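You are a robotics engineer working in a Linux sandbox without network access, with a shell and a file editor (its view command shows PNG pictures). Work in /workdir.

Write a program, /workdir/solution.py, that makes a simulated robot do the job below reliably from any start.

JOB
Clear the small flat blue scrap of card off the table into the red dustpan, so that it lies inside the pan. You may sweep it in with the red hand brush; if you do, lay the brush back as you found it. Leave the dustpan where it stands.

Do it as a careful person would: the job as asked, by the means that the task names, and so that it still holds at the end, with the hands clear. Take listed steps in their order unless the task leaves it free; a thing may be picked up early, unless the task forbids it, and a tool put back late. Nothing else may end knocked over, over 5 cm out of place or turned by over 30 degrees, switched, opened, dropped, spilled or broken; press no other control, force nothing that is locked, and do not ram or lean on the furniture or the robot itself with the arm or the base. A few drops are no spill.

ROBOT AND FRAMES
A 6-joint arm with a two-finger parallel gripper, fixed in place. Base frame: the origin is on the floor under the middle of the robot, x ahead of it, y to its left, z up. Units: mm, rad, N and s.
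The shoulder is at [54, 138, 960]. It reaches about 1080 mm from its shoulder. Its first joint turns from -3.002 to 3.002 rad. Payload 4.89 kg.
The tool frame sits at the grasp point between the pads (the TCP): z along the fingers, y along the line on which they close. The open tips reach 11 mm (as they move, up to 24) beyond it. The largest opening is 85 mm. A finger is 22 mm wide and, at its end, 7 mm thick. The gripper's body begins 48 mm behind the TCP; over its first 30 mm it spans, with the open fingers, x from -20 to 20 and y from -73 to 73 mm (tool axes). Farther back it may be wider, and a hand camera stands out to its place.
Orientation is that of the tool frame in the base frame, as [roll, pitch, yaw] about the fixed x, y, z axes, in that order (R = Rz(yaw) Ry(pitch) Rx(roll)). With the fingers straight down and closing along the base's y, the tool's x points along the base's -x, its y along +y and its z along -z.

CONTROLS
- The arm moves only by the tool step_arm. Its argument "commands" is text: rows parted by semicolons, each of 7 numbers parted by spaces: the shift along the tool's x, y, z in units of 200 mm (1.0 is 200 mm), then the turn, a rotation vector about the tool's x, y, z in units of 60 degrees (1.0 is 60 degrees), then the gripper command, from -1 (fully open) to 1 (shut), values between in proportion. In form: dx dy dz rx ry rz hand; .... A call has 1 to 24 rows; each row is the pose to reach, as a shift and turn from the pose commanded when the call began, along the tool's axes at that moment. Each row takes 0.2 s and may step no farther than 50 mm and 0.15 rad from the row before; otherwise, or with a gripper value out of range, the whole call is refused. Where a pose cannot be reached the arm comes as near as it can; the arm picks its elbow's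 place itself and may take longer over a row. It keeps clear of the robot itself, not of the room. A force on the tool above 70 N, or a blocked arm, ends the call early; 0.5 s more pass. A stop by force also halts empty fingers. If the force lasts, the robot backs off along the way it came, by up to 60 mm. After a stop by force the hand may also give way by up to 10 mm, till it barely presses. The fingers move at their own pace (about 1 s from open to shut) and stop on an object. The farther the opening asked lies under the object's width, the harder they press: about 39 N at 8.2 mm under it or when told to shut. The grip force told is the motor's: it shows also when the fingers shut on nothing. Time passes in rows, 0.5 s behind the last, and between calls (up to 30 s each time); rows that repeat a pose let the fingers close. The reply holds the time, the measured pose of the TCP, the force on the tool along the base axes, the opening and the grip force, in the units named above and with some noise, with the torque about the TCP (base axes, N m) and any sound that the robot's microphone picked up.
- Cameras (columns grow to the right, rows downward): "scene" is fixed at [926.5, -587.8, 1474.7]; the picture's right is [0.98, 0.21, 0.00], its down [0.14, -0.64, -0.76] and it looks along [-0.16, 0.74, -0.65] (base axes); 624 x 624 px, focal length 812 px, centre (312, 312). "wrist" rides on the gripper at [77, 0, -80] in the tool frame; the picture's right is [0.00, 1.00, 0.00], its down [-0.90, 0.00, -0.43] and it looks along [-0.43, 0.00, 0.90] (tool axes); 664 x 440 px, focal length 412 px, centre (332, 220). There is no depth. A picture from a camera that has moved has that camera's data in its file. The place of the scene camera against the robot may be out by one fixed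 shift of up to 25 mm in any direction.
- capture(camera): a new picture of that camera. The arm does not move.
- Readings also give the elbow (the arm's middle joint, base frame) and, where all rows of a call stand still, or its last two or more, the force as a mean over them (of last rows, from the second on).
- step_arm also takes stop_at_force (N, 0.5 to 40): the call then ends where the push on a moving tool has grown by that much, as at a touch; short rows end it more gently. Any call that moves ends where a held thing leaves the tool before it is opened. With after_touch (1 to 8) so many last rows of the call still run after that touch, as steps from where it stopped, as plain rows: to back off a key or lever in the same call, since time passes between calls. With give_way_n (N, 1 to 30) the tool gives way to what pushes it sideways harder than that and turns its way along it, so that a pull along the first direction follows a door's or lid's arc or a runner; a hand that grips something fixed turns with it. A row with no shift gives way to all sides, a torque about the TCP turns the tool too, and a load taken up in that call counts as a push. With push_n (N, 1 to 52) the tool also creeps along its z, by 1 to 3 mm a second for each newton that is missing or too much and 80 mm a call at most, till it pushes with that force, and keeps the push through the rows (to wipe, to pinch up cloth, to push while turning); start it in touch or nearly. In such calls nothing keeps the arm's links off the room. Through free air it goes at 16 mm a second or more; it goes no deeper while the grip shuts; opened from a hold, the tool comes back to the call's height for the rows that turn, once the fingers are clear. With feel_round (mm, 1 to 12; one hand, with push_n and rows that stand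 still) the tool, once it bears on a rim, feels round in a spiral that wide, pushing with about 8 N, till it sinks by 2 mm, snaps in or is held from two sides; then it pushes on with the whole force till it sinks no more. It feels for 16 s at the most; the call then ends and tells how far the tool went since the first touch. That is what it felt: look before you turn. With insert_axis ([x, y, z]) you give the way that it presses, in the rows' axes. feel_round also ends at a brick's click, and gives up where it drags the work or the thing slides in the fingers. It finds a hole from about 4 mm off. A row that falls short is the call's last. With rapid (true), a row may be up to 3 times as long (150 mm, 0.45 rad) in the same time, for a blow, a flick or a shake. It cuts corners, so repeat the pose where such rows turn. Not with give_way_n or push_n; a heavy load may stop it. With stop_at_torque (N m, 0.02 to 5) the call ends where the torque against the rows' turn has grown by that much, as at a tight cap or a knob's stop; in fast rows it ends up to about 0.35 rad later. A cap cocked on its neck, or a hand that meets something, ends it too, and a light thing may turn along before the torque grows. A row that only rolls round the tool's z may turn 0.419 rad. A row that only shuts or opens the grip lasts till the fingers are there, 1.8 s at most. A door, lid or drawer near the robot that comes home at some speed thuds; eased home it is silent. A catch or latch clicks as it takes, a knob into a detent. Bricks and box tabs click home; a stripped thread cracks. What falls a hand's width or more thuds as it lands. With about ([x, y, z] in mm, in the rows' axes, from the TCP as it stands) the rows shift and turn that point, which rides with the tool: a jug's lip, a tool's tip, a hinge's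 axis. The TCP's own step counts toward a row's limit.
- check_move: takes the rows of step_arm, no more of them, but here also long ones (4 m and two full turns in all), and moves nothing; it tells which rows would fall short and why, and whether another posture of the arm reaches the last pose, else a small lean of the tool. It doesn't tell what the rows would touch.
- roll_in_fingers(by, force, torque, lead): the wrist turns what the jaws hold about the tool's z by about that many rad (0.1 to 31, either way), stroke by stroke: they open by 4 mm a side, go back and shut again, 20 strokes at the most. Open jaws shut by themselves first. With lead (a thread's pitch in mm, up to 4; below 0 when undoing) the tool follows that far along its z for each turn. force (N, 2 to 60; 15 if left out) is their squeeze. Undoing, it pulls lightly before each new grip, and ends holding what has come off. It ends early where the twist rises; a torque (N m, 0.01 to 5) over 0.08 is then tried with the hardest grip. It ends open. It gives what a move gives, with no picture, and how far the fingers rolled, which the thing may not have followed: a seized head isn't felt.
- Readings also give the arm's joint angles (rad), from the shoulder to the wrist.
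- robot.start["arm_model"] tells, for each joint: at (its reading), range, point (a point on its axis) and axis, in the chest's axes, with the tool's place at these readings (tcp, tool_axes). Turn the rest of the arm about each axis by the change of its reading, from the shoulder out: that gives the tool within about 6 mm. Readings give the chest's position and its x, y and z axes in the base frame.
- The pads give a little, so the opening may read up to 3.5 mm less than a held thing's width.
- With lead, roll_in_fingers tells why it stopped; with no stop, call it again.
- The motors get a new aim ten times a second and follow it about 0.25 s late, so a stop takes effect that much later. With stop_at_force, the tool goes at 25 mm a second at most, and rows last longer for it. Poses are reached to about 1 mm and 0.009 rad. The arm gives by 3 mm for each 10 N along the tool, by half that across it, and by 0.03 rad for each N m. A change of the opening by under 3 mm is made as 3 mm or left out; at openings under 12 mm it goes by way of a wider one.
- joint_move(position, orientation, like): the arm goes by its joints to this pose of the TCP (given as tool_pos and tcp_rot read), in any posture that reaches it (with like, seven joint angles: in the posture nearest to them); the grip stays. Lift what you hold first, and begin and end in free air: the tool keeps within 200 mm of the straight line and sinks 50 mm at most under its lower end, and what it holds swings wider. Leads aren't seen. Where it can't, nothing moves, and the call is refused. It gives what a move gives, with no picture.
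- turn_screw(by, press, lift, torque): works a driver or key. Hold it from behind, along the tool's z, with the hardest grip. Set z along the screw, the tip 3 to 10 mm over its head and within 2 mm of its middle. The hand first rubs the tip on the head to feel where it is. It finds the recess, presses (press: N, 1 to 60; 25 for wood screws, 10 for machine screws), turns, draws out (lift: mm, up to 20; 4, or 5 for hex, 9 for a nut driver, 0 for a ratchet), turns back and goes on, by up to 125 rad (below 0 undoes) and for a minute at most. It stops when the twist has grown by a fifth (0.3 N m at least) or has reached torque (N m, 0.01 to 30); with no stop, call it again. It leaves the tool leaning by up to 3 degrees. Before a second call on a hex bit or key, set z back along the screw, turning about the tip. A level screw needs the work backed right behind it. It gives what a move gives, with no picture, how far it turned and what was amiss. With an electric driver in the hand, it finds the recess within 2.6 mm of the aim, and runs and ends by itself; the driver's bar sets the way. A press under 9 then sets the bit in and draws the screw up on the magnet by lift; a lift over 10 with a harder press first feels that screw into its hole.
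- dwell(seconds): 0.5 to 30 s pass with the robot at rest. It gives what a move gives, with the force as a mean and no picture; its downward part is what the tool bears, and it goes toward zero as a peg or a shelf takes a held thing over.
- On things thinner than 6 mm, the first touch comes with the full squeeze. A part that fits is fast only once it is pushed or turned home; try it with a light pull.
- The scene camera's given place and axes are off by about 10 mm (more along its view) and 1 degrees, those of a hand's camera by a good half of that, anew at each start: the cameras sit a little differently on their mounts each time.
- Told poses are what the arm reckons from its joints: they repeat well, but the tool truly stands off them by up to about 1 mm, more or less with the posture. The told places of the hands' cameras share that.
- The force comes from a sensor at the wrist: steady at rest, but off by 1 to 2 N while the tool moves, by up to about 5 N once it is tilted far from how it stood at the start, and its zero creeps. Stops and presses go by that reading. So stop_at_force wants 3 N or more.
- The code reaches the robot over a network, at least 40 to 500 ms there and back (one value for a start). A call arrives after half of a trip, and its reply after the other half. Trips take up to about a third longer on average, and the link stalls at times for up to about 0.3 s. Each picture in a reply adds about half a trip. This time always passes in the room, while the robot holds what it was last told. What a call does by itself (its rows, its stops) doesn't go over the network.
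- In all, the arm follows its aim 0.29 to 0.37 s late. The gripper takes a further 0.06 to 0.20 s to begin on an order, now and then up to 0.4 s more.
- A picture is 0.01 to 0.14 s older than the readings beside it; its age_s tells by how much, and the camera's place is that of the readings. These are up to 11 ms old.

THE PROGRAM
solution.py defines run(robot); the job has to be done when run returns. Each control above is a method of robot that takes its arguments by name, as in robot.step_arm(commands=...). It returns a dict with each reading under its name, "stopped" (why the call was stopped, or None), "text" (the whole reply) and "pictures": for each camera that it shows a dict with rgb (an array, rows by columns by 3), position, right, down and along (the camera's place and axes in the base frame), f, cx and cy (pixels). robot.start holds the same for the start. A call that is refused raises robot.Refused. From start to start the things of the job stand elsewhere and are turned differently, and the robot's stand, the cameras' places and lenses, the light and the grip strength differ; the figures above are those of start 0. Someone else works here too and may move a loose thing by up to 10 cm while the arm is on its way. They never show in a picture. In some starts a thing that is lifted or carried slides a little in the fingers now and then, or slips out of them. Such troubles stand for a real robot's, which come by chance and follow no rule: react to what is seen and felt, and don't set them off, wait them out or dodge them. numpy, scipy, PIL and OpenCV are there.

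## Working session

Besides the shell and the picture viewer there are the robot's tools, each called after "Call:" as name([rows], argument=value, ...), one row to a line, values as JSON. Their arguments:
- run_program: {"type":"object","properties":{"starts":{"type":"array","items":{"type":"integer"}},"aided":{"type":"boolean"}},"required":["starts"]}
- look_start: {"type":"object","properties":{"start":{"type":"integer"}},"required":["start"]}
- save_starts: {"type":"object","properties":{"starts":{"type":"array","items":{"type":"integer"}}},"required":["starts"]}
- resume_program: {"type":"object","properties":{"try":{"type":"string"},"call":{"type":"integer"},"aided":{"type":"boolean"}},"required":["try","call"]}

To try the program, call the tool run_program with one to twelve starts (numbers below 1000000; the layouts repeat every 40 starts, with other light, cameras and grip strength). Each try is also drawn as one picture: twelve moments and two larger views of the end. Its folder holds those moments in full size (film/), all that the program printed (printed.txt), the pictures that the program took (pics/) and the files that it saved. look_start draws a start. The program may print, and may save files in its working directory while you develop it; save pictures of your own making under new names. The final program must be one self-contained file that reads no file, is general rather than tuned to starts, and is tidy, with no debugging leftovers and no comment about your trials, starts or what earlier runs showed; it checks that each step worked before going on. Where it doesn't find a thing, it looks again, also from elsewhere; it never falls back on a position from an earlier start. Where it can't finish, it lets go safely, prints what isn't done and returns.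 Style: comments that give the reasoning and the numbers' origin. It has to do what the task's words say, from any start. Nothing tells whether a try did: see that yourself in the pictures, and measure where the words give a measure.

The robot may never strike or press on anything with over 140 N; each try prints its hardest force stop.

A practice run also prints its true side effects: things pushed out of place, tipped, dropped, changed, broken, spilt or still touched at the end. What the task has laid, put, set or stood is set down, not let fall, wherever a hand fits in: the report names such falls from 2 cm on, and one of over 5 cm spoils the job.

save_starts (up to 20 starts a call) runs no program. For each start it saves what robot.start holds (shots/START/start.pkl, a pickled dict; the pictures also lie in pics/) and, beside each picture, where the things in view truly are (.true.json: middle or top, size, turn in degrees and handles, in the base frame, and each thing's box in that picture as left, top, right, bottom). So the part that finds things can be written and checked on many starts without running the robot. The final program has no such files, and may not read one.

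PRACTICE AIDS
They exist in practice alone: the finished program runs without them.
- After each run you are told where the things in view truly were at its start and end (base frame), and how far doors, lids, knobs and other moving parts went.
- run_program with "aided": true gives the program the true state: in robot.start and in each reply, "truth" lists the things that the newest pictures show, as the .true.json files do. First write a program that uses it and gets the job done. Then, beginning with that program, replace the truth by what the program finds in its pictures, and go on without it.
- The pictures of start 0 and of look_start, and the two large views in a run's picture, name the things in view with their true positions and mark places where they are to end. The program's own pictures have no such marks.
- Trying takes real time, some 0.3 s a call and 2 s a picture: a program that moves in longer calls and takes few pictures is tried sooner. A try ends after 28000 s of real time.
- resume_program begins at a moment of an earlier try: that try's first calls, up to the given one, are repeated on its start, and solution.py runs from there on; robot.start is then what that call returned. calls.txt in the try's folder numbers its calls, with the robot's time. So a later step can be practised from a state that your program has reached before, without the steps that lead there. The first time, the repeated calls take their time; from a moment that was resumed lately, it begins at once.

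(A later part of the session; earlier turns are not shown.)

Call:
run_program(starts=[204,208,214,218,226,228,201,205,213,223,225,227])

```text
start 204: the program ran to its end; ended at 113 s after 83 calls; force stops 0; side effects: none; picture: runs/030_start204/film.png
truly, at the start (base frame, mm): mosquito mat middle [802.0, 207.0, 862.0], turned -24.0 degrees; dustpan top [892.0, -32.0, 865.0], turned -85.0 degrees
truly, at the end (base frame, mm): mosquito mat middle [831.0, -45.0, 866.0], turned -1.0 degrees; dustpan top [892.0, -32.0, 865.0], turned -85.0 degrees; dustpan middle [889.0, 6.0, 892.0], turned -85.0 degrees; bread basket middle [1135.0, -70.0, 897.0], turned -90.0 degrees; slice of bread middle [1133.0, -14.0, 873.0]; slice of bread middle [1132.0, -127.0, 873.0]; egg middle [1120.0, 144.0, 885.0], turned 1.0 degrees; egg middle [1120.0, 190.0, 885.0], turned 1.0 degrees; egg tray middle [1120.0, 190.0, 871.0], turned -90.0 degrees; egg middle [1120.0, 236.0, 885.0], turned -1.0 degrees
truly, parts that move: nutcracker lever turns from -100 (shut) to 6 (open) degrees: -100 at the start, -100 to -100 on the way, -100 at the end
Setback: the scrap has been moved.
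Drawing the scrap into the open first.
Done: the scrap lies inside the dustpan.

start 208: the program ran to its end; ended at 178 s after 115 calls; force stops 0; side effects: none; picture: runs/030_start208/film.png
truly, at the start (base frame, mm): mosquito mat middle [856.0, 381.0, 862.0], turned -124.0 degrees; dustpan top [890.0, -166.0, 865.0], turned -93.0 degrees
truly, at the end (base frame, mm): mosquito mat middle [850.0, -175.0, 866.0], turned -171.0 degrees; dustpan top [890.0, -166.0, 865.0], turned -93.0 degrees; dustpan middle [892.0, -128.0, 892.0], turned -93.0 degrees; nutcracker lever middle [1120.0, -356.0, 1070.0], turned to -100.0 degrees (shut -100.0, open 6.0); bread basket middle [1135.0, -120.0, 897.0], turned -90.0 degrees; slice of bread middle [1132.0, -177.0, 873.0]; slice of bread middle [1133.0, -64.0, 873.0]; egg middle [1120.0, 94.0, 885.0], turned 1.0 degrees; egg middle [1120.0, 140.0, 885.0], turned 1.0 degrees; egg tray middle [1120.0, 140.0, 871.0], turned -90.0 degrees
truly, parts that move: nutcracker lever turns from -100 (shut) to 6 (open) degrees: -100 at the start, -100 to -100 on the way, -100 at the end
Drawing the scrap into the open first.
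Setback: the scrap has been moved.
Setback: a move did not arrive (stopped in row 6: the held thing left the tool; the commanded pose is now the measured one).
Setback: a move did not arrive (stopped in row 24: the held thing left the tool; the commanded pose is now the measured one).
Done: the scrap lies inside the dustpan.

start 214: the program ran to its end; ended at 1304 s after 805 calls; force stops 0; side effects: mosquito mat tipped; picture: runs/030_start214/film.png
truly, at the start (base frame, mm): mosquito mat middle [760.0, 206.0, 862.0], turned -133.0 degrees; dustpan top [831.0, -167.0, 865.0], turned -87.0 degrees
truly, at the end (base frame, mm): mosquito mat middle [859.0, -71.0, 871.0], turned -155.0 degrees; dustpan top [831.0, -167.0, 865.0], turned -87.0 degrees; dustpan middle [828.0, -129.0, 892.0], turned -87.0 degrees; bread basket middle [1085.0, -170.0, 897.0], turned -90.0 degrees; slice of bread middle [1082.0, -227.0, 873.0]; slice of bread middle [1083.0, -114.0, 873.0]; egg middle [1070.0, 44.0, 885.0], turned 1.0 degrees; egg middle [1070.0, 90.0, 885.0], turned 1.0 degrees; egg tray middle [1070.0, 90.0, 871.0], turned -90.0 degrees; egg middle [1070.0, 136.0, 885.0], turned -1.0 degrees
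truly, parts that move: nutcracker lever turns from -100 (shut) to 6 (open) degrees: -100 at the start, -100 to -100 on the way, -100 at the end; toaster cancel button slides from 0 (shut) to 2 (open) mm: -0 at the start, -0 to -0 on the way, -0 at the end; toaster browning dial turns from 0 (shut) to 250 (open) degrees: 100 at the start, 100 to 100 on the way, 100 at the end; coffee mill crank turns from 0 (shut) to 360 (open) degrees: -0.6 at the start, -0.6 to -0.6 on the way, -0.6 at the end
Setback: a move did not arrive (stopped in row 10: the held thing left the tool; the commanded pose is now the measured one).
Setback: the scrap has been moved.
Setback: a move did not arrive (stopped in row 20: the held thing left the tool; the commanded pose is now the measured one).
Setback: there is no room for the hand at the scrap.
Setback: there is no room for the hand at the scrap.
Setback: there is no room for the hand at the scrap.
Setback: there is no room for the hand at the scrap.
Setback: there is no room for the hand at the scrap.
Setback: the scrap and the dustpan were not both found.
Setback: the scrap and the dustpan were not both found.
Setback: there is no room for the hand at the scrap.
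Setback: there is no room for the hand at the scrap.
Not done: the scrap could not be put into the dustpan.

start 218: the program ran to its end; ended at 60 s after 37 calls; force stops 0; side effects: none; picture: runs/030_start218/film.png
truly, at the start (base frame, mm): mosquito mat middle [797.0, 60.0, 862.0], turned 86.0 degrees; dustpan top [884.0, -186.0, 865.0], turned -88.0 degrees
truly, at the end (base frame, mm): mosquito mat middle [826.0, -196.0, 866.0], turned 86.0 degrees; dustpan top [884.0, -186.0, 865.0], turned -88.0 degrees; dustpan middle [883.0, -148.0, 892.0], turned -88.0 degrees; bread basket middle [1135.0, -170.0, 897.0], turned -90.0 degrees; slice of bread middle [1133.0, -114.0, 873.0]; slice of bread middle [1132.0, -227.0, 873.0]
Done: the scrap lies inside the dustpan.

start 226: the program ran to its end; ended at 94 s after 61 calls; force stops 0; side effects: none; picture: runs/030_start226/film.png
truly, at the start (base frame, mm): mosquito mat middle [936.0, 289.0, 862.0], turned -171.0 degrees; dustpan top [924.0, -51.0, 865.0], turned -91.0 degrees
truly, at the end (base frame, mm): mosquito mat middle [864.0, -60.0, 866.0], turned -172.0 degrees; dustpan top [924.0, -51.0, 865.0], turned -91.0 degrees; dustpan middle [925.0, -13.0, 892.0], turned -91.0 degrees; bread basket middle [1185.0, -70.0, 897.0], turned -90.0 degrees; slice of bread middle [1183.0, -14.0, 873.0]; slice of bread middle [1182.0, -127.0, 873.0]; egg middle [1170.0, 144.0, 885.0], turned 1.0 degrees; egg middle [1170.0, 190.0, 885.0], turned 1.0 degrees; egg tray middle [1170.0, 190.0, 871.0], turned -90.0 degrees; egg middle [1170.0, 236.0, 885.0], turned -1.0 degrees
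Drawing the scrap into the open first.
Done: the scrap lies inside the dustpan.

start 228: the program ran to its end; ended at 92 s after 61 calls; force stops 0; side effects: none; picture: runs/030_start228/film.png
truly, at the start (base frame, mm): mosquito mat middle [978.0, 174.0, 862.0], turned 39.0 degrees; dustpan top [900.0, -120.0, 865.0], turned 90.0 degrees
truly, at the end (base frame, mm): mosquito mat middle [897.0, -108.0, 866.0], turned 40.0 degrees; dustpan top [900.0, -120.0, 865.0], turned 90.0 degrees; dustpan middle [900.0, -158.0, 892.0], turned 90.0 degrees; slice of bread middle [1133.0, -114.0, 873.0]; bread basket middle [1135.0, -170.0, 897.0], turned -90.0 degrees; egg middle [1120.0, 44.0, 885.0], turned 1.0 degrees; egg middle [1120.0, 90.0, 885.0], turned 1.0 degrees; slice of bread middle [1132.0, -227.0, 873.0]; egg tray middle [1120.0, 90.0, 871.0], turned -90.0 degrees; egg middle [1120.0, 136.0, 885.0], turned -1.0 degrees; nutcracker lever middle [1120.0, -406.0, 1070.0], turned to -100.0 degrees (shut -100.0, open 6.0); blue mug middle [1103.0, 236.0, 906.0], turned -130.0 degrees
truly, parts that move: nutcracker lever turns from -100 (shut) to 6 (open) degrees: -100 at the start, -100 to -100 on the way, -100 at the end
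Drawing the scrap into the open first.
Done: the scrap lies inside the dustpan.

start 201: the program ran to its end; ended at 89 s after 61 calls; force stops 0; side effects: none; picture: runs/030_start201/film.png
truly, at the start (base frame, mm): mosquito mat middle [849.0, 297.0, 862.0], turned -165.0 degrees; dustpan top [900.0, -120.0, 865.0], turned 90.0 degrees
truly, at the end (base frame, mm): mosquito mat middle [898.0, -109.0, 866.0], turned -165.0 degrees; dustpan top [900.0, -120.0, 865.0], turned 90.0 degrees; dustpan middle [900.0, -158.0, 892.0], turned 90.0 degrees; slice of bread middle [1133.0, -114.0, 873.0]; bread basket middle [1135.0, -170.0, 897.0], turned -90.0 degrees; egg middle [1120.0, 44.0, 885.0], turned 1.0 degrees; egg middle [1120.0, 90.0, 885.0], turned 1.0 degrees; slice of bread middle [1132.0, -227.0, 873.0]; egg tray middle [1120.0, 90.0, 871.0], turned -90.0 degrees; egg middle [1120.0, 136.0, 885.0], turned -1.0 degrees; blue mug middle [1103.0, 236.0, 906.0], turned -130.0 degrees
Drawing the scrap into the open first.
Done: the scrap lies inside the dustpan.

start 205: the program ran to its end; ended at 172 s after 116 calls; force stops 0; side effects: none; picture: runs/030_start205/film.png
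truly, at the start (base frame, mm): mosquito mat middle [853.0, 220.0, 862.0], turned 91.0 degrees; dustpan top [850.0, -120.0, 865.0], turned 90.0 degrees
truly, at the end (base frame, mm): mosquito mat middle [847.0, -116.0, 866.0], turned 89.0 degrees; dustpan top [850.0, -120.0, 865.0], turned 90.0 degrees; dustpan middle [850.0, -158.0, 892.0], turned 90.0 degrees; slice of bread middle [1083.0, -114.0, 873.0]; bread basket middle [1085.0, -170.0, 897.0], turned -90.0 degrees; egg middle [1070.0, 44.0, 885.0], turned 1.0 degrees; egg middle [1070.0, 90.0, 885.0], turned 1.0 degrees; slice of bread middle [1082.0, -227.0, 873.0]; egg tray middle [1070.0, 90.0, 871.0], turned -90.0 degrees; egg middle [1070.0, 136.0, 885.0], turned -1.0 degrees; blue mug middle [1053.0, 236.0, 906.0], turned -130.0 degrees
truly, parts that move: nutcracker lever turns from -100 (shut) to 6 (open) degrees: -100 at the start, -100 to -100 on the way, -100 at the end; toaster cancel button slides from 0 (shut) to 2 (open) mm: -0 at the start, -0 to -0 on the way, -0 at the end
Drawing the scrap into the open first.
Drawing the scrap into the open first.
Setback: a move did not arrive (stopped in row 15: the held thing left the tool; the commanded pose is now the measured one).
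Done: the scrap lies inside the dustpan.

start 213: the program ran to its end; ended at 90 s after 61 calls; force stops 0; side effects: none; picture: runs/030_start213/film.png
truly, at the start (base frame, mm): mosquito mat middle [925.0, 319.0, 862.0], turned -83.0 degrees; dustpan top [850.0, -20.0, 865.0], turned 90.0 degrees; dustpan middle [850.0, -58.0, 892.0], turned 90.0 degrees
truly, at the end (base frame, mm): mosquito mat middle [849.0, -9.0, 866.0], turned -83.0 degrees; dustpan top [850.0, -20.0, 865.0], turned 90.0 degrees; dustpan middle [850.0, -58.0, 892.0], turned 90.0 degrees; slice of bread middle [1083.0, -14.0, 873.0]; bread basket middle [1085.0, -70.0, 897.0], turned -90.0 degrees; egg middle [1070.0, 144.0, 885.0], turned 1.0 degrees; egg middle [1070.0, 190.0, 885.0], turned 1.0 degrees; slice of bread middle [1082.0, -127.0, 873.0]; egg tray middle [1070.0, 190.0, 871.0], turned -90.0 degrees; egg middle [1070.0, 236.0, 885.0], turned -1.0 degrees; nutcracker lever middle [1070.0, -306.0, 1070.0], turned to -100.0 degrees (shut -100.0, open 6.0); blue mug middle [1053.0, 336.0, 906.0], turned -130.0 degrees
truly, parts that move: nutcracker lever turns from -100 (shut) to 6 (open) degrees: -100 at the start, -100 to -100 on the way, -100 at the end
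Drawing the scrap into the open first.
Done: the scrap lies inside the dustpan.

start 223: the program ran to its end; ended at 84 s after 61 calls; force stops 0; side effects: none; picture: runs/030_start223/film.png
truly, at the start (base frame, mm): mosquito mat middle [974.0, 220.0, 862.0], turned 6.0 degrees; dustpan top [900.0, -70.0, 865.0], turned 90.0 degrees
truly, at the end (base frame, mm): mosquito mat middle [902.0, -59.0, 866.0], turned 7.0 degrees; dustpan top [900.0, -70.0, 865.0], turned 90.0 degrees; dustpan middle [900.0, -108.0, 892.0], turned 90.0 degrees; slice of bread middle [1133.0, -64.0, 873.0]; bread basket middle [1135.0, -120.0, 897.0], turned -90.0 degrees; egg middle [1120.0, 94.0, 885.0], turned 1.0 degrees; egg middle [1120.0, 140.0, 885.0], turned 1.0 degrees; slice of bread middle [1132.0, -177.0, 873.0]; egg tray middle [1120.0, 140.0, 871.0], turned -90.0 degrees; egg middle [1120.0, 186.0, 885.0], turned -1.0 degrees; blue mug middle [1103.0, 286.0, 906.0], turned -130.0 degrees
truly, parts that move: nutcracker lever turns from -100 (shut) to 6 (open) degrees: -100 at the start, -100 to -100 on the way, -100 at the end; coffee mill crank turns from 0 (shut) to 360 (open) degrees: -0.6 at the start, -0.6 to -0.6 on the way, -0.6 at the end
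Drawing the scrap into the open first.
Done: the scrap lies inside the dustpan.

start 225: the program ran to its end; ended at 44 s after 36 calls; force stops 0; side effects: none; picture: runs/030_start225/film.png
truly, at the start (base frame, mm): mosquito mat middle [811.0, 283.0, 862.0], turned -68.0 degrees; dustpan top [850.0, -20.0, 865.0], turned 90.0 degrees
truly, at the end (base frame, mm): mosquito mat middle [846.0, -11.0, 866.0], turned -68.0 degrees; dustpan top [850.0, -20.0, 865.0], turned 90.0 degrees; dustpan middle [850.0, -58.0, 892.0], turned 90.0 degrees; bread basket middle [1085.0, -70.0, 897.0], turned -90.0 degrees; slice of bread middle [1083.0, -14.0, 873.0]; slice of bread middle [1082.0, -127.0, 873.0]; egg middle [1070.0, 144.0, 885.0], turned 1.0 degrees; egg middle [1070.0, 190.0, 885.0], turned 1.0 degrees; egg tray middle [1070.0, 190.0, 871.0], turned -90.0 degrees; egg middle [1070.0, 236.0, 885.0], turned -1.0 degrees
truly, parts that move: nutcracker lever turns from -100 (shut) to 6 (open) degrees: -100 at the start, -100 to -100 on the way, -100 at the end
Done: the scrap lies inside the dustpan.

start 227: the program ran to its end; ended at 92 s after 61 calls; force stops 0; side effects: none; picture: runs/030_start227/film.png
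truly, at the start (base frame, mm): mosquito mat middle [979.0, 274.0, 862.0], turned 43.0 degrees; dustpan top [900.0, -70.0, 865.0], turned 90.0 degrees
truly, at the end (base frame, mm): mosquito mat middle [901.0, -64.0, 866.0], turned 46.0 degrees; dustpan top [900.0, -70.0, 865.0], turned 90.0 degrees; dustpan middle [900.0, -108.0, 892.0], turned 90.0 degrees; slice of bread middle [1133.0, -64.0, 873.0]; bread basket middle [1135.0, -120.0, 897.0], turned -90.0 degrees; egg middle [1120.0, 94.0, 885.0], turned 1.0 degrees; slice of bread middle [1132.0, -177.0, 873.0]; egg middle [1120.0, 140.0, 885.0], turned 1.0 degrees; egg tray middle [1120.0, 140.0, 871.0], turned -90.0 degrees; egg middle [1120.0, 186.0, 885.0], turned -1.0 degrees; nutcracker lever middle [1120.0, -356.0, 1070.0], turned to -100.0 degrees (shut -100.0, open 6.0); blue mug middle [1103.0, 286.0, 906.0], turned -130.0 degrees
truly, parts that move: nutcracker lever turns from -100 (shut) to 6 (open) degrees: -100 at the start, -100 to -100 on the way, -100 at the end
Drawing the scrap into the open first.
Done: the scrap lies inside the dustpan.
```

```bash
cd /workdir && wc -l core.py && cat runs/030_start214/log.txt | cut -c1-220 | head -80
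```

```text
955 core.py
t 8.6 scrap [757.7 206.1 861.5  48.4] pan [ 828.3 -169.1  862.   273.3] mount [-7.7 -2.6 -7.2]
 pinch (array([48.4,  0. ]), 22, 'room 54')
  grip (np.float64(36.0),) 36.8 0.0
  aim [761.  203.5 860.2  46.4] off [  2.5  -2.9 -91.3  -1.8  -0.1]
  aim [761.1 203.5 860.1  47.2] off [  0.5  -0.  -35.2   0.5   0. ]
  aim [761.  203.9 860.4  46.9] off [-0.3 -0.2  0.4 -0.3  0. ]
  grip (np.float64(20.0),) 22.1 18.2
 picked t 31.2 [761.2 204.2 884.1  47.2   0.1] 22.1 18.2 [0.1, 0.1, -0.3]
 carry to [ 888.8 -175.6  899.1   18.5    0.1] lift max 52
  held 33.6 22.1 17.9 None
  held 36.6 19.8 0.1 stopped in row 10: the held thing left the to
  grip (np.float64(36.0),) 35.8 0.1
  grip (85.0,) 84.8 0.0
t 51.4 scrap [ 803.7  158.   860.4 -146.8] pan [ 828.  -169.4  861.   273.3] mount [-7.7 -2.6 -7.2]
 pinch (array([33.2,  0. ]), 22, 'room 50')
  grip (np.float64(36.0),) 36.5 0.0
  aim [ 806.   153.8  860.2 -143.8] off [  2.6  -4.2 -90.6   3.1   0. ]
  grip (np.float64(36.0),) 36.5 0.0
  grip (85.0,) 84.8 0.1
t 81.8 scrap [ 885.4  116.3  860.1 -145. ] pan [ 828.  -169.3  861.4  273.1] mount [-7.7 -2.6 -7.2]
 pinch (array([35.,  0.]), 22, 'room 27')
  grip (np.float64(36.0),) 36.5 0.0
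  aim [ 886.8  110.2  860.3 -147.3] off [  2.6  -6.3 -89.3  -2.2   0.1]
  aim [ 886.7  110.5  860.5 -146.3] off [ -0.8   1.  -35.4   0.9   0.2]
  aim [ 887.   110.9  860.  -146. ] off [ 0.3  0.2 -0.1  0.3 -0.2]
  grip (np.float64(20.0),) 22.1 17.9
 picked t 102.9 [886.8 110.6 884.1  33.8   0.3] 22.1 17.9 [0.1, 0.4, 0.3]
 carry to [ 863.5 -177.3  899.1   33.8    0.3] lift max 52
  held 104.5 22.1 18.1 None
  held 106.4 22.1 18.3 None
  held 111.4 20.5 0.1 stopped in row 20: the held thing left the to
  grip (np.float64(36.0),) 36.5 0.0
  grip (85.0,) 85.1 0.0
t 207.3 scrap [ 860.1  -80.3  851.9 -152. ] pan [ 829.7 -168.3  858.   273.1] mount [-7.7 -2.6 -7.2]
 pinch None
 pinch None
t 303.2 scrap [ 860.   -79.6  852.7 -152.8] pan [ 829.3 -168.3  858.1  273. ] mount [-7.7 -2.6 -7.2]
 pinch None
 pinch None
 slide None
t 398.2 scrap [ 859.9  -79.5  852.2 -153. ] pan [ 829.8 -168.6  858.1  273.1] mount [-7.7 -2.6 -7.2]
 pinch None
 pinch None
 slide None
t 494.6 scrap [ 860.2  -80.2  852.2 -152.1] pan [ 829.4 -168.5  858.4  273.2] mount [-7.7 -2.6 -7.2]
 pinch None
 pinch None
t 588.5 scrap [ 859.9  -80.7  851.9 -150.9] pan [ 830.1 -168.3  857.9  273.1] mount [-7.7 -2.6 -7.2]
 pinch None
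 pinch None
t 1138.2 scrap [ 860.2  -80.5  853.4 -153.9] pan [ 830.4 -167.7  857.2  273.1] mount [-7.7 -2.6 -7.2]
 pinch None
 pinch None
t 1300.0 scrap [ 860.   -80.   852.1 -151.9] pan [ 830.6 -167.1  856.8  273.1] mount [-7.7 -2.6 -7.2]
 pinch None
 pinch None
```

View /workdir/runs/030_start214/film.png

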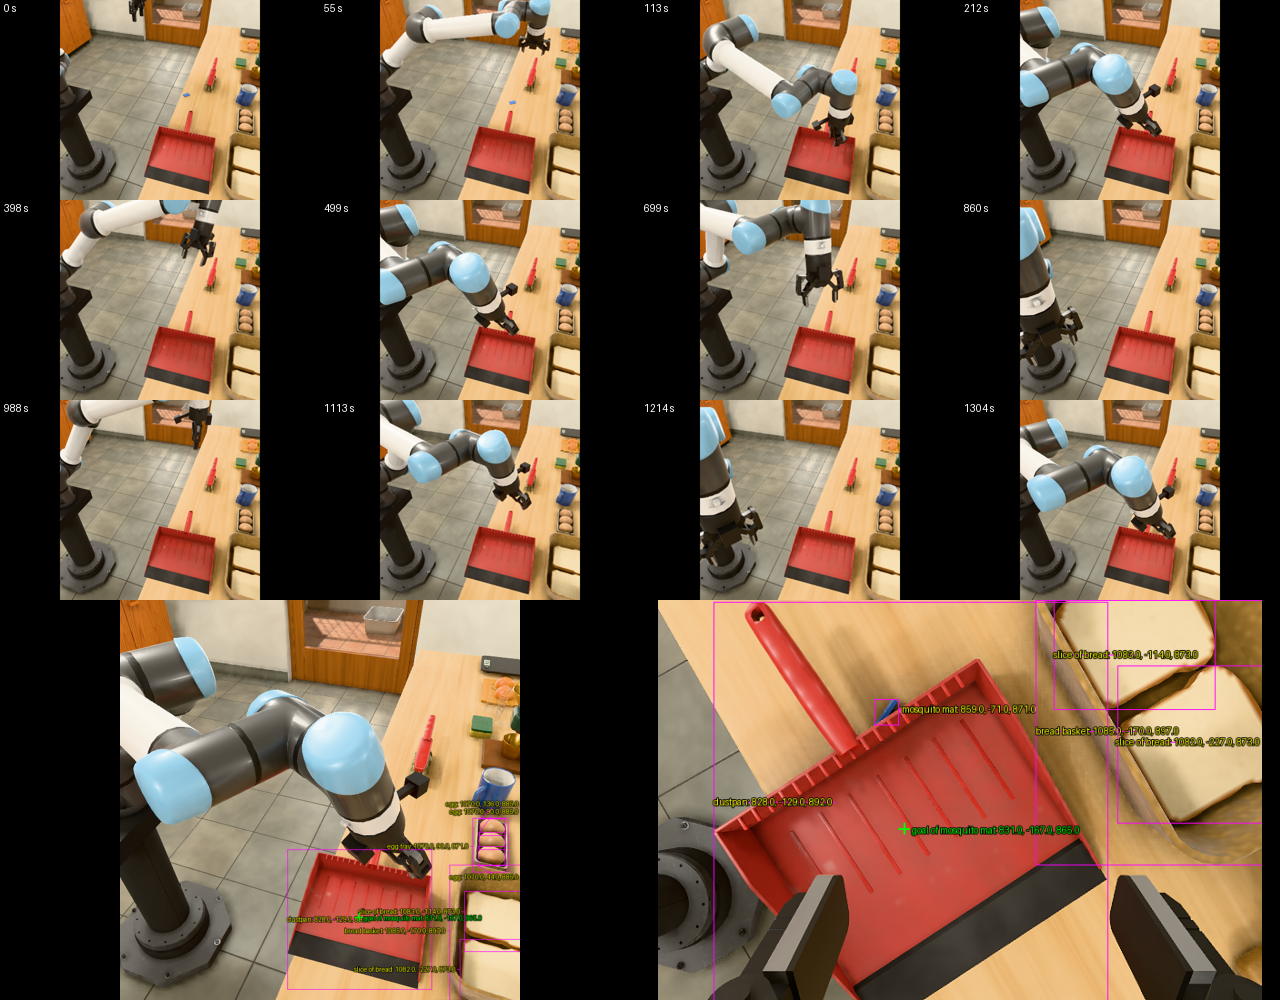

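```bash
cd /workdir && sed -n 1,470p core.py
```

```text
"""Clear the blue scrap of card into the red dustpan.

The scrap is a stiff 4 mm slab, so the fingers lift it with a light pinch and set it down on
the pan's floor. That works whichever way the pan faces, and brush and pan stay untouched.
If it lies too far out or too near a neighbour, the fingertips first draw it into the open.

Units are mm, rad and N. A pose of the hand is [x, y, z, yaw, tilt]: the TCP's place, a turn
about the vertical (0: camera on the robot's side) and a lean about the closing line (positive:
fingers pointing away from the camera's side). So both fingertips are always level.
"""
from itertools import product

import cv2
import numpy as np
from scipy import ndimage
from scipy.optimize import least_squares, minimize
from scipy.spatial.transform import Rotation

UP = np.array([0.0, 0.0, 1.0])

# ---- The robot, from its description and its arm model ----
ARM_BASE = np.array([60.0, 0.0, 960.0])  # on the first joint's axis, at shoulder height
WRIST_LINKS = (242.0, 100.0, 133.0)      # from the TCP back along the last three joints' axes
MAX_SPAN = 803.0                         # upper arm and forearm are 817: keep the elbow bent
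MAX_ROLL = 2.95                          # the last joint ends at 3.054
CAMERA = np.array([77.0, 0.0, -80.0])    # the wrist camera in the tool frame
CAMERA_DOWN = -0.444                     # the tilt at which it looks straight down
SHUT, FULL_OPEN = 0.0, 85.0
# Per open finger, the rounded corners that show highest and innermost in the wrist picture.
TIP_CORNERS = np.array([[11.5, -45, 8], [-10, -43.2, 9], [11.5, 45, 8], [-10, 43.2, 9]])

# ---- The things' shapes, as measured ----
SCRAP_SIZE = np.array([35.0, 22.0, 4.0])
# The pan's frame: origin on the table under the middle of its floor, x toward the lip.
# Each part is the hull of its corners (x, +-y, z).
PAN_TRAY = [(-75, 122, 0), (-82, 122, 50), (-32, 122, 50), (122, 122, 3)]
PAN_HANDLE = [(-82, 11, 35), (-82, 11, 48), (-208, 9, 46), (-208, 9, 58)]
PAN_LIP = [(90, 120, 3), (133, 120, 0)]
PAN_FLOOR, PAN_WALL = 4.0, 48.0          # their heights over the table, by touch
# The lip is a ramp from the table at x = 136 to a crest at 93, 3.5 above the floor. These are
# places x and the rise along x of a scrap that lies there, bridging the foot or the crest.
LIP_SLOPE = ([72, 84, 90, 96, 128, 144], [0, 0.14, 0.14, -0.175, -0.175, 0])
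# A scrap whose middle is between these corners lies on the floor, well behind the lip.
PAN_INSIDE = np.array([[-70.0, -96.0], [55.0, 96.0]])

# ---- Margins ----
GAP = 14.0      # opening beyond the scrap: 7 a side, against an aim good to about 2
SQUEEZE = 2.0   # about 20 N, the lightest firm hold that these jaws have
ROOM = 12.0     # kept round the moving hand: twice the error of the obstacle map
SKIM = 4.0      # over the pan, whose heights are exact: so no slip into it falls over 50
LIFT = 15.0     # the least height of carrying, twice that of the pan's lip
TOUCH = 3.5     # just above the force sensor's noise in motion
PRESS = 4.0     # past the first touch: arm and fingers yield, leaving 6 to 13 N on the scrap
ATTEMPTS = 12


class Setback(Exception):
    """A step did not work; the job goes on from a new look at the table."""


# ------------------------------------------------------------------ geometry

def turn(yaw):
    c, s = np.cos(yaw), np.sin(yaw)
    return np.array([[c, -s, 0], [s, c, 0], [0, 0, 1.0]])


def axes(pose):
    """The tool's axes, as columns, at a pose."""
    c, s = np.cos(pose[4]), np.sin(pose[4])
    return turn(pose[3]) @ np.array([[-c, 0, s], [0, 1, 0], [-s, 0, -c]])


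def shifted(pose, by):
    return np.r_[pose[:3] + by, pose[3:]]


def backed(pose, distance):
    """The pose that lies so far back along the fingers."""
    return shifted(pose, -distance * axes(pose)[:, 2])


def in_steps(path, stride):
    """The path with poses added, so that no step exceeds the stride or 0.12 rad."""
    steps = [path[0]]
    for start, end in zip(path, path[1:]):
        count = max(np.linalg.norm((end - start)[:3]) / stride,
                    np.linalg.norm((end - start)[3:]) / 0.12)  # a row may turn 0.15
        steps += list(np.linspace(start, end, int(count) + 2)[1:])
    return steps


def wrapped(angle, period):
    return (angle + period / 2) % period - period / 2


def posture(pose):
    """The first joint, the last joint and the span from shoulder to wrist at a pose."""
    x, _, z = axes(pose).T
    wrist = pose[:3] - WRIST_LINKS[0] * z - ARM_BASE
    first = np.arctan2(wrist[1], wrist[0]) - np.arcsin(WRIST_LINKS[2] / np.hypot(*wrist[:2]))
    side = turn(first)[:, 1]
    out = np.cross(z, side)
    out /= np.linalg.norm(out)
    # The last joint is counted on through half a turn, so that no path crosses its stop.
    roll = np.arctan2(x @ np.cross(out, z), -x @ out)
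    roll = first - pose[3] + wrapped(roll - first + pose[3], 2 * np.pi)
    return first, roll, np.linalg.norm(wrist - WRIST_LINKS[1] * out - WRIST_LINKS[2] * side)


def reachable(pose):
    _, roll, span = posture(pose)
    return span < MAX_SPAN and abs(roll) < MAX_ROLL


def pulled_in(pose):
    """The pose, drawn level toward the robot as far as the arm's reach demands."""
    inward = (ARM_BASE - pose[:3]) * [1, 1, 0]
    while posture(pose)[2] >= MAX_SPAN:
        pose = shifted(pose, 5 * inward / np.linalg.norm(inward))
    return pose


def viewing_pose(spot, yaw, slant):
    """The camera 340 mm over the table, aimed at a spot at this slant from the vertical.

    From there it shows the room round the spot, and the hand is above the tallest things.
    """
    pose = np.r_[spot[:3] + turn(yaw) @ [-340 * np.tan(slant), 0, 340], yaw, CAMERA_DOWN + slant]
    return shifted(pose, -axes(pose) @ CAMERA)


def tip_length(opening):
    """How far the tips reach beyond the TCP. They swing on 57 mm links: 11 open, 24 shut."""
    return np.sqrt(57.15 ** 2 - (opening / 2 - 5.4) ** 2) - 32.9


def pinch_point(tilt, opening):
    """The place between the fingertips (tool frame) where a flat thing's middle belongs.

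    A leaning 22 mm finger presses with its lower corner, and pinches a 4 mm edge near it.
    """
    along = (11 if opening == SHUT else 8) * np.tanh(tilt / 0.2)
    sag = (11 - abs(along)) * abs(np.tan(tilt))  # that corner meets the table first
    return np.array([along, 0, tip_length(opening) + sag])


def hand_points(opening):
    """Points over the hand in the tool frame: fingers, body, camera and plug housing."""
    half = opening / 2
    levels = [-130, -80, -50, -18, 0, tip_length(opening)]
    half_x = [42, 38, 20, 18, 11, 11]
    half_y = [42, 61 + half / 4, 61 + half / 4, half + 32, half + 14, half + 7]
    points = [(a * np.interp(z, levels, half_x), b * np.interp(z, levels, half_y), z)
              for z in np.linspace(levels[0], levels[-1], 13)
              for a in (-1, 0, 1) for b in np.linspace(-1, 1, 7)]
    points += product((60, 85, 110), (-22, 0, 22), (-115, -90, -68))
    points += product((-64, -45), (-18, 0, 18), (-105, -80, -56))
    return np.array(points, float)


def carried(points, poses):
    """Points of the hand in the base frame, at each of these poses."""
    return np.array([points @ axes(pose).T + pose[:3] for pose in poses])


def placed(points, thing):
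    """Points of a thing [x, y, z of its foot, yaw] in the base frame."""
    return np.asarray(points, float) @ turn(thing[3]).T + thing[:3]


def relative(points, thing):
    """Points of the base frame in a thing's own frame."""
    return (points - thing[:3]) @ turn(thing[3])


def mirrored(corners):
    return [(x, side * y, z) for x, y, z in corners for side in (-1, 1)]


# ------------------------------------------------------------------ pictures

class View:
    """A picture, its camera and its colour masks. `mount` corrects the camera's told pose."""

    def __init__(self, picture, mount=np.zeros(6)):
        self.told_place = np.array(picture["position"], float)
        self.told_axes = np.array([picture[k] for k in ("right", "down", "along")], float).T
        self.focal = picture["f"]
        self.centre = np.array([picture["cx"], picture["cy"]]) - 0.5  # in pixel indices
        self.correct(mount)

        rgb = cv2.GaussianBlur(np.asarray(picture["rgb"], np.float32), (0, 0), 0.7)
        hue, saturation, value = cv2.split(cv2.cvtColor(rgb, cv2.COLOR_RGB2HSV))
        self.chroma = saturation * value
        # Hue and ratios to the picture's own bright level hold up under any exposure.
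        bright = np.percentile(value, 93)
        self.red = ((hue < 14) | (hue > 335)) & (saturation > 0.3) & (value > 0.25 * bright)
        self.dark = (value < 0.4 * bright) & ~self.red
        # Against black, a blurred blue edge passes this test a pixel farther out than on wood.
        self.blue = rgb[..., 2] - rgb[..., 0] > 0.25 * rgb[..., 2] + 5
        self.blue &= ~grown(self.dark & ~self.blue, 3)
        # Bristles have the wood's hue, but they are streaked where the wood is smooth.
        mean = cv2.blur(value, (7, 7))
        smooth = cv2.blur(value * value, (7, 7)) - mean * mean < (0.08 * mean) ** 2
        self.wood = (hue > 22) & (hue < 65) & (self.chroma > 0.18 * bright) & smooth
        # In warm light the floor and the white arm take on that hue too, but they stay
        # duller and paler than the table, which makes up most of the bright wood.
        lit = self.wood & (value > 0.8 * bright)
        if lit.any():
            self.wood &= self.chroma > 0.45 * np.median(self.chroma[lit])
            self.wood &= saturation > 0.6 * np.median(saturation[lit])

    def correct(self, mount):
        self.place = self.told_place + self.told_axes @ mount[:3]
        self.axes = self.told_axes @ Rotation.from_rotvec(mount[3:]).as_matrix()

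    def project(self, points):
        """Pixels (column, row); points behind the camera fall far outside the picture."""
        q = (points - self.place) @ self.axes
        return self.focal * q[..., :2] / np.maximum(q[..., 2:], 1.0) + self.centre

    def ray(self, pixels):
        offsets = (np.asarray(pixels) - self.centre) / self.focal
        return offsets @ self.axes[:, :2].T + self.axes[:, 2]

    def at_height(self, pixels, z):
        rays = self.ray(pixels)
        return self.place + rays * (z - self.place[2]) / rays[..., 2:]

    def sample(self, mask, points):
        """The mask's value at each point's pixel; False outside the picture."""
        u, v = np.moveaxis(np.round(self.project(points)).astype(int) + 1, -1, 0)
        framed = np.pad(mask, 1)
        return framed[v.clip(0, len(framed) - 1), u.clip(0, framed.shape[1] - 1)]

    def draw(self, canvas, points, value):
        corners = np.round(self.project(points).clip(-2000, 2000) * 16).astype(np.int32)
        cv2.fillConvexPoly(canvas, cv2.convexHull(corners), value, cv2.LINE_8, 4)


def opened(mask, size):
    return cv2.morphologyEx(mask.astype(np.uint8), cv2.MORPH_OPEN, np.ones((size, size))) > 0


def grown(mask, size):
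    return cv2.dilate(mask.astype(np.uint8), np.ones((size, size))) > 0


def calibrate(views, tool_place, tool_axes):
    """The wrist camera's mounting error and the mask of the open fingers.

    The camera sits up to 15 mm off its told place, more than the pinch can take. The fingers
    are the pixels that stay colourless while the table passes behind them; matching their
    tips to the tool's true shape removes the error where it counts. The tool's pose is that
    of the last view. Returns None if the tips don't show as they should.
    """
    chroma = np.max([view.chroma for view in views], axis=0)
    height, width = chroma.shape
    _, labels = cv2.connectedComponents(
        opened(chroma < 0.5 * np.median(chroma[height // 2:]), 5).astype(np.uint8))
    seen, fingers = [], np.zeros(chroma.shape, bool)
    for left, foot in ((True, labels[-1, :width // 2]), (False, labels[-1, width // 2:])):
        if not foot.any():
            return None
        finger = labels == np.bincount(foot[foot > 0]).argmax()
        rows, columns = np.nonzero(finger)
        tip = columns[rows < rows.min() + 60]  # 60 px span the finger's end
        seen += [rows.min() - 0.5, tip.max() + 0.5 if left else tip.min() - 0.5]
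        fingers |= finger
    corners = TIP_CORNERS @ tool_axes.T + tool_place
    spread = np.array([4, 4, 8, 0.008, 0.008, 0.008])  # the mount's usual error

    def misfit(scaled):
        views[-1].correct(scaled * spread)
        return np.r_[views[-1].project(corners)[range(4), [1, 0, 1, 0]] - seen, scaled]

    fit = least_squares(misfit, np.zeros(6))
    return (fit.x * spread, grown(fingers, 7)) if np.abs(fit.fun).max() < 4.5 else None


# ------------------------------------------------------------------ the scrap

SCRAP_CORNERS = np.array(list(product((-0.49, 0.49), (-0.485, 0.485), (0, 1)))) * SCRAP_SIZE
DIRECTIONS = np.array([[np.cos(a), np.sin(a)] for a in np.arange(16) * np.pi / 8])
BLUR_LOSS = 1.4  # px that a blurred edge loses to the blue threshold


def fit_scrap(view, pixels, guess, height_spread):
    """The scrap's [x, y, z, yaw] that best matches a blob's outline, and the misfit in px.

    The outline is the blob's extent in 16 directions. The height is held to the guess's
    within `height_spread`; beyond that, it follows from the scrap's size.
    """
    outline = (pixels @ DIRECTIONS.T).max(0) + BLUR_LOSS

    def misfit(change):
        corners = view.project(placed(SCRAP_CORNERS, guess + change))
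        return np.r_[(corners @ DIRECTIONS.T).max(0) - outline, change[2] / height_spread]

    fit = least_squares(misfit, np.zeros(4), x_scale=[3, 3, 9, 0.1])
    return guess + fit.x, np.sqrt(np.mean(fit.fun ** 2))


def find_scrap(view, height=None, height_spread=1000.0):
    """The [x, y, z, yaw] of the blue blob that best matches the scrap lying flat, or None."""
    count, labels, stats, centres = cv2.connectedComponentsWithStats(
        opened(view.blue, 3).astype(np.uint8))
    # The outline may be off by this share of the blob's size. With the height known, the
    # size itself rules out other things, and a corner may be hidden by the bristles.
    best, least = None, 0.035 if height is None else 0.06
    for k in range(1, count):
        left, top, width, tall, area = stats[k]
        cut_off = (min(left, top) == 0 or top + tall == len(labels)
                   or left + width == labels.shape[1])
        ray = view.ray(centres[k])
        if area < 100 or cut_off or ray[2] > -0.3:
            continue
        pixels = np.argwhere(labels == k)[:, ::-1].astype(np.int32)
        if area < 0.9 * cv2.contourArea(cv2.convexHull(pixels)):  # hollow, like a mug
            continue
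        depth = view.focal * np.sqrt(-ray[2] * SCRAP_SIZE[0] * SCRAP_SIZE[1] / area)
        z = view.place[2] + depth * ray[2] if height is None else height
        flat = view.at_height(pixels, z)
        lengthwise = np.linalg.eigh(np.cov(flat[:, :2].T))[1][:, -1]
        guess = np.r_[flat.mean(axis=0), np.arctan2(lengthwise[1], lengthwise[0])]
        scrap, misfit = fit_scrap(view, pixels, guess, height_spread)
        misfit = (misfit - 0.25) / np.sqrt(area)  # a quarter pixel is mere grain
        # A table top lies well below the hand and within the arm's working range.
        on_table = 500 < scrap[2] < 1000 and np.hypot(*(scrap[:2] - ARM_BASE[:2])) < 1150
        if misfit < least and on_table:
            best, least = scrap, misfit
    return best


# ------------------------------------------------------------------ the pan

def draw_pan(view, pan):
    """The pan as this view would show it: 1 where red, 2 on the black lip."""
    canvas = np.zeros(view.red.shape, np.uint8)
    for part, value in ((PAN_TRAY, 1), (PAN_LIP, 2), (PAN_HANDLE, 1)):
        view.draw(canvas, placed(mirrored(part), pan), value)
    return canvas


def find_pan(views, fingers, table):
    """The pan's [x, y, z, yaw] whose outline best covers the red and the black, or None.

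    `table` is a rough height to start from; the pan's size gives a better one.
    """
    votes = [[np.where(fingers, 0, 2 * mask - 1).astype(np.float32)
              for mask in (view.red, view.dark)] for view in views]

    def cover(guess):
        """Per part, the pixels that agree less those that don't, and all its pixels."""
        total = np.zeros((2, 2))
        for view, vote in zip(views, votes):
            canvas = draw_pan(view, guess)
            for k in (0, 1):
                inside = vote[k][canvas == k + 1]
                total[k] += inside.sum(), np.count_nonzero(inside)
        return total

    # The point deepest in the red is on the pan's floor: the brush is only 36 mm wide.
    # Holes are filled, as the scrap may be lying there.
    depths = [ndimage.distance_transform_edt(np.pad(ndimage.binary_fill_holes(view.red), 1))
              for view in views]
    k = int(np.argmax([depth.max() for depth in depths]))
    pixel = np.argwhere(depths[k] >= 0.9 * depths[k].max()).mean(axis=0)[::-1] - 1
    middle = views[k].at_height(pixel, table)
    guesses = sorted((np.r_[middle, yaw] for yaw in np.arange(16) * np.pi / 8),
                     key=lambda guess: -cover(guess)[:, 0].sum())
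    for fit in guesses[:4]:
        for sign in (1, -1):  # a simplex may shrink too early, so it is started twice
            simplex = fit + sign * np.vstack([np.zeros(4), np.diag([20, 20, -10, 0.2])])
            fit = minimize(lambda guess: -cover(guess)[:, 0].sum(), fit, method="Nelder-Mead",
                           options=dict(initial_simplex=simplex, xatol=0.3, fatol=30)).x
        agree, area = cover(fit).T
        if area.min() > 1000 and np.all(agree > [0.8, 0.3] * area):
            return fit
    return None


def in_pan(scrap, pan):
    place = relative(scrap[:3], pan)[:2]
    return bool(np.all((PAN_INSIDE[0] < place) & (place < PAN_INSIDE[1])))


def by_lip(scrap, pan):
    """Whether a finger beside the scrap, up to 33 mm from its middle, could land on the lip."""
    x, y, _ = relative(scrap[:3], pan)
    return 55 <= x < 166 and abs(y) < 125


def pan_profile(points, pan):
    """The underside and the top of the pan's walls and handle over these places.

    The top is 0 on its floor and lip, and -1 beside the pan.
    """
    x, y, _ = np.moveaxis(relative(points, pan), -1, 0)
    y = np.abs(y)
    tray = (x > -85) & (x < 135) & (y < 125)
    wall = tray & ((y > 117) | (x < -70))  # the comb on the back wall counts as wall
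    handle = (x < -70) & (x > -212) & (y < 13)
    top = np.select([handle, wall, tray], [np.interp(x, [-210, -80], [64, 55]),
                                           np.interp(x, [-32, 122], [PAN_WALL, 8]), 0], -1)
    return np.where(handle & ~tray, np.interp(x, [-210, -80], [42, 31]), 0), top


# ------------------------------------------------------------------ free space and planning

class Obstacles:
    """A map of the table round the scrap and the pan, and of what stands on it.

    A cell is taken if every view of it shows the same kind of thing there, red or other,
    rather than the bare table or floor behind. What is taken counts down to the table.
    The pan, being hollow, comes from its model.
    """

    CELL = 5.0
    HEIGHT = 100.0  # above this the hand is over the brush (78), a mug (92) and the like

    def __init__(self, views, fingers, scrap, pan):
        low = np.minimum(scrap[:2], pan[:2]) - 220
        high = np.maximum(scrap[:2], pan[:2]) + 220
        self.origin = np.r_[low, pan[2]]
        shape = (np.r_[high - low, self.HEIGHT] / self.CELL).astype(int) + 1
        cells = self.origin + self.CELL * np.moveaxis(np.indices(shape), 0, -1)
        ground = cells[:, :, 0]

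        # The table's top: wood at the same spot from two sides, which the floor can't mimic.
        wood = sum(view.sample(view.wood & ~fingers, ground).astype(int) for view in views) > 1
        outline = cv2.convexHull(np.argwhere(opened(wood, 7))[:, ::-1].astype(np.int32))
        table = cv2.fillConvexPoly(np.zeros(wood.shape, np.uint8), outline, 1)
        corners = ground[outline[:, 0, 1], outline[:, 0, 0]]
        # Only on the robot's side of it does the floor show.
        corners = np.vstack([corners, corners + (corners - ARM_BASE) * [1, 1, 0]])

        seen, red, other = np.zeros((3, *shape), int)
        for view in views:
            over_table = np.zeros(view.red.shape, np.uint8)
            view.draw(over_table, corners, 1)
            view.draw(over_table, placed(SCRAP_CORNERS * [1.3, 1.5, 1], scrap), 0)
            known = ~fingers & ~grown(draw_pan(view, pan), 15)
            # Opening drops mere edges; filling keeps glints and wood-coloured contents.
            reddish = ndimage.binary_fill_holes(grown(view.red, 5))
            things = (over_table > 0) & ~view.wood & ~reddish & known
            things = opened(ndimage.binary_fill_holes(things) & (over_table > 0), 11)
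            seen += view.sample(known, cells)
            red += view.sample(known & reddish, cells)
            other += view.sample(known & grown(things, 5), cells)
        taken = (seen > 1) & (np.maximum(red, other) == seen)  # one view gives no depth
        levels = np.arange(shape[2]) * self.CELL
        # What hangs in mid-air, higher than the brush's back begins, is a chance overlap.
        pieces, _ = ndimage.label(taken, np.ones((3, 3, 3)))
        taken &= np.isin(pieces, pieces[..., levels < 70])
        heights = ndimage.grey_opening((taken * levels).max(axis=2), size=2)
        heights[heights < 20] = 0  # shadows and fringes of bristles
        under, top = pan_profile(ground, pan)
        self.heights = np.where(top >= 0, top, heights)

        def distance_to(mask):
            return (ndimage.distance_transform_edt(~mask) - 0.5) * self.CELL

        self.distance = distance_to((levels >= under[..., None])
                                    & (levels < self.heights[..., None]))
        # How high the hand has to pass at each place, keeping two cells to the side.
        self.skyline = ndimage.grey_dilation(
            (self.heights > 0) * (self.heights + np.where(top >= 0, SKIM, ROOM)),
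            footprint=np.hypot(*np.mgrid[-2:3, -2:3]) < 2.5)
```

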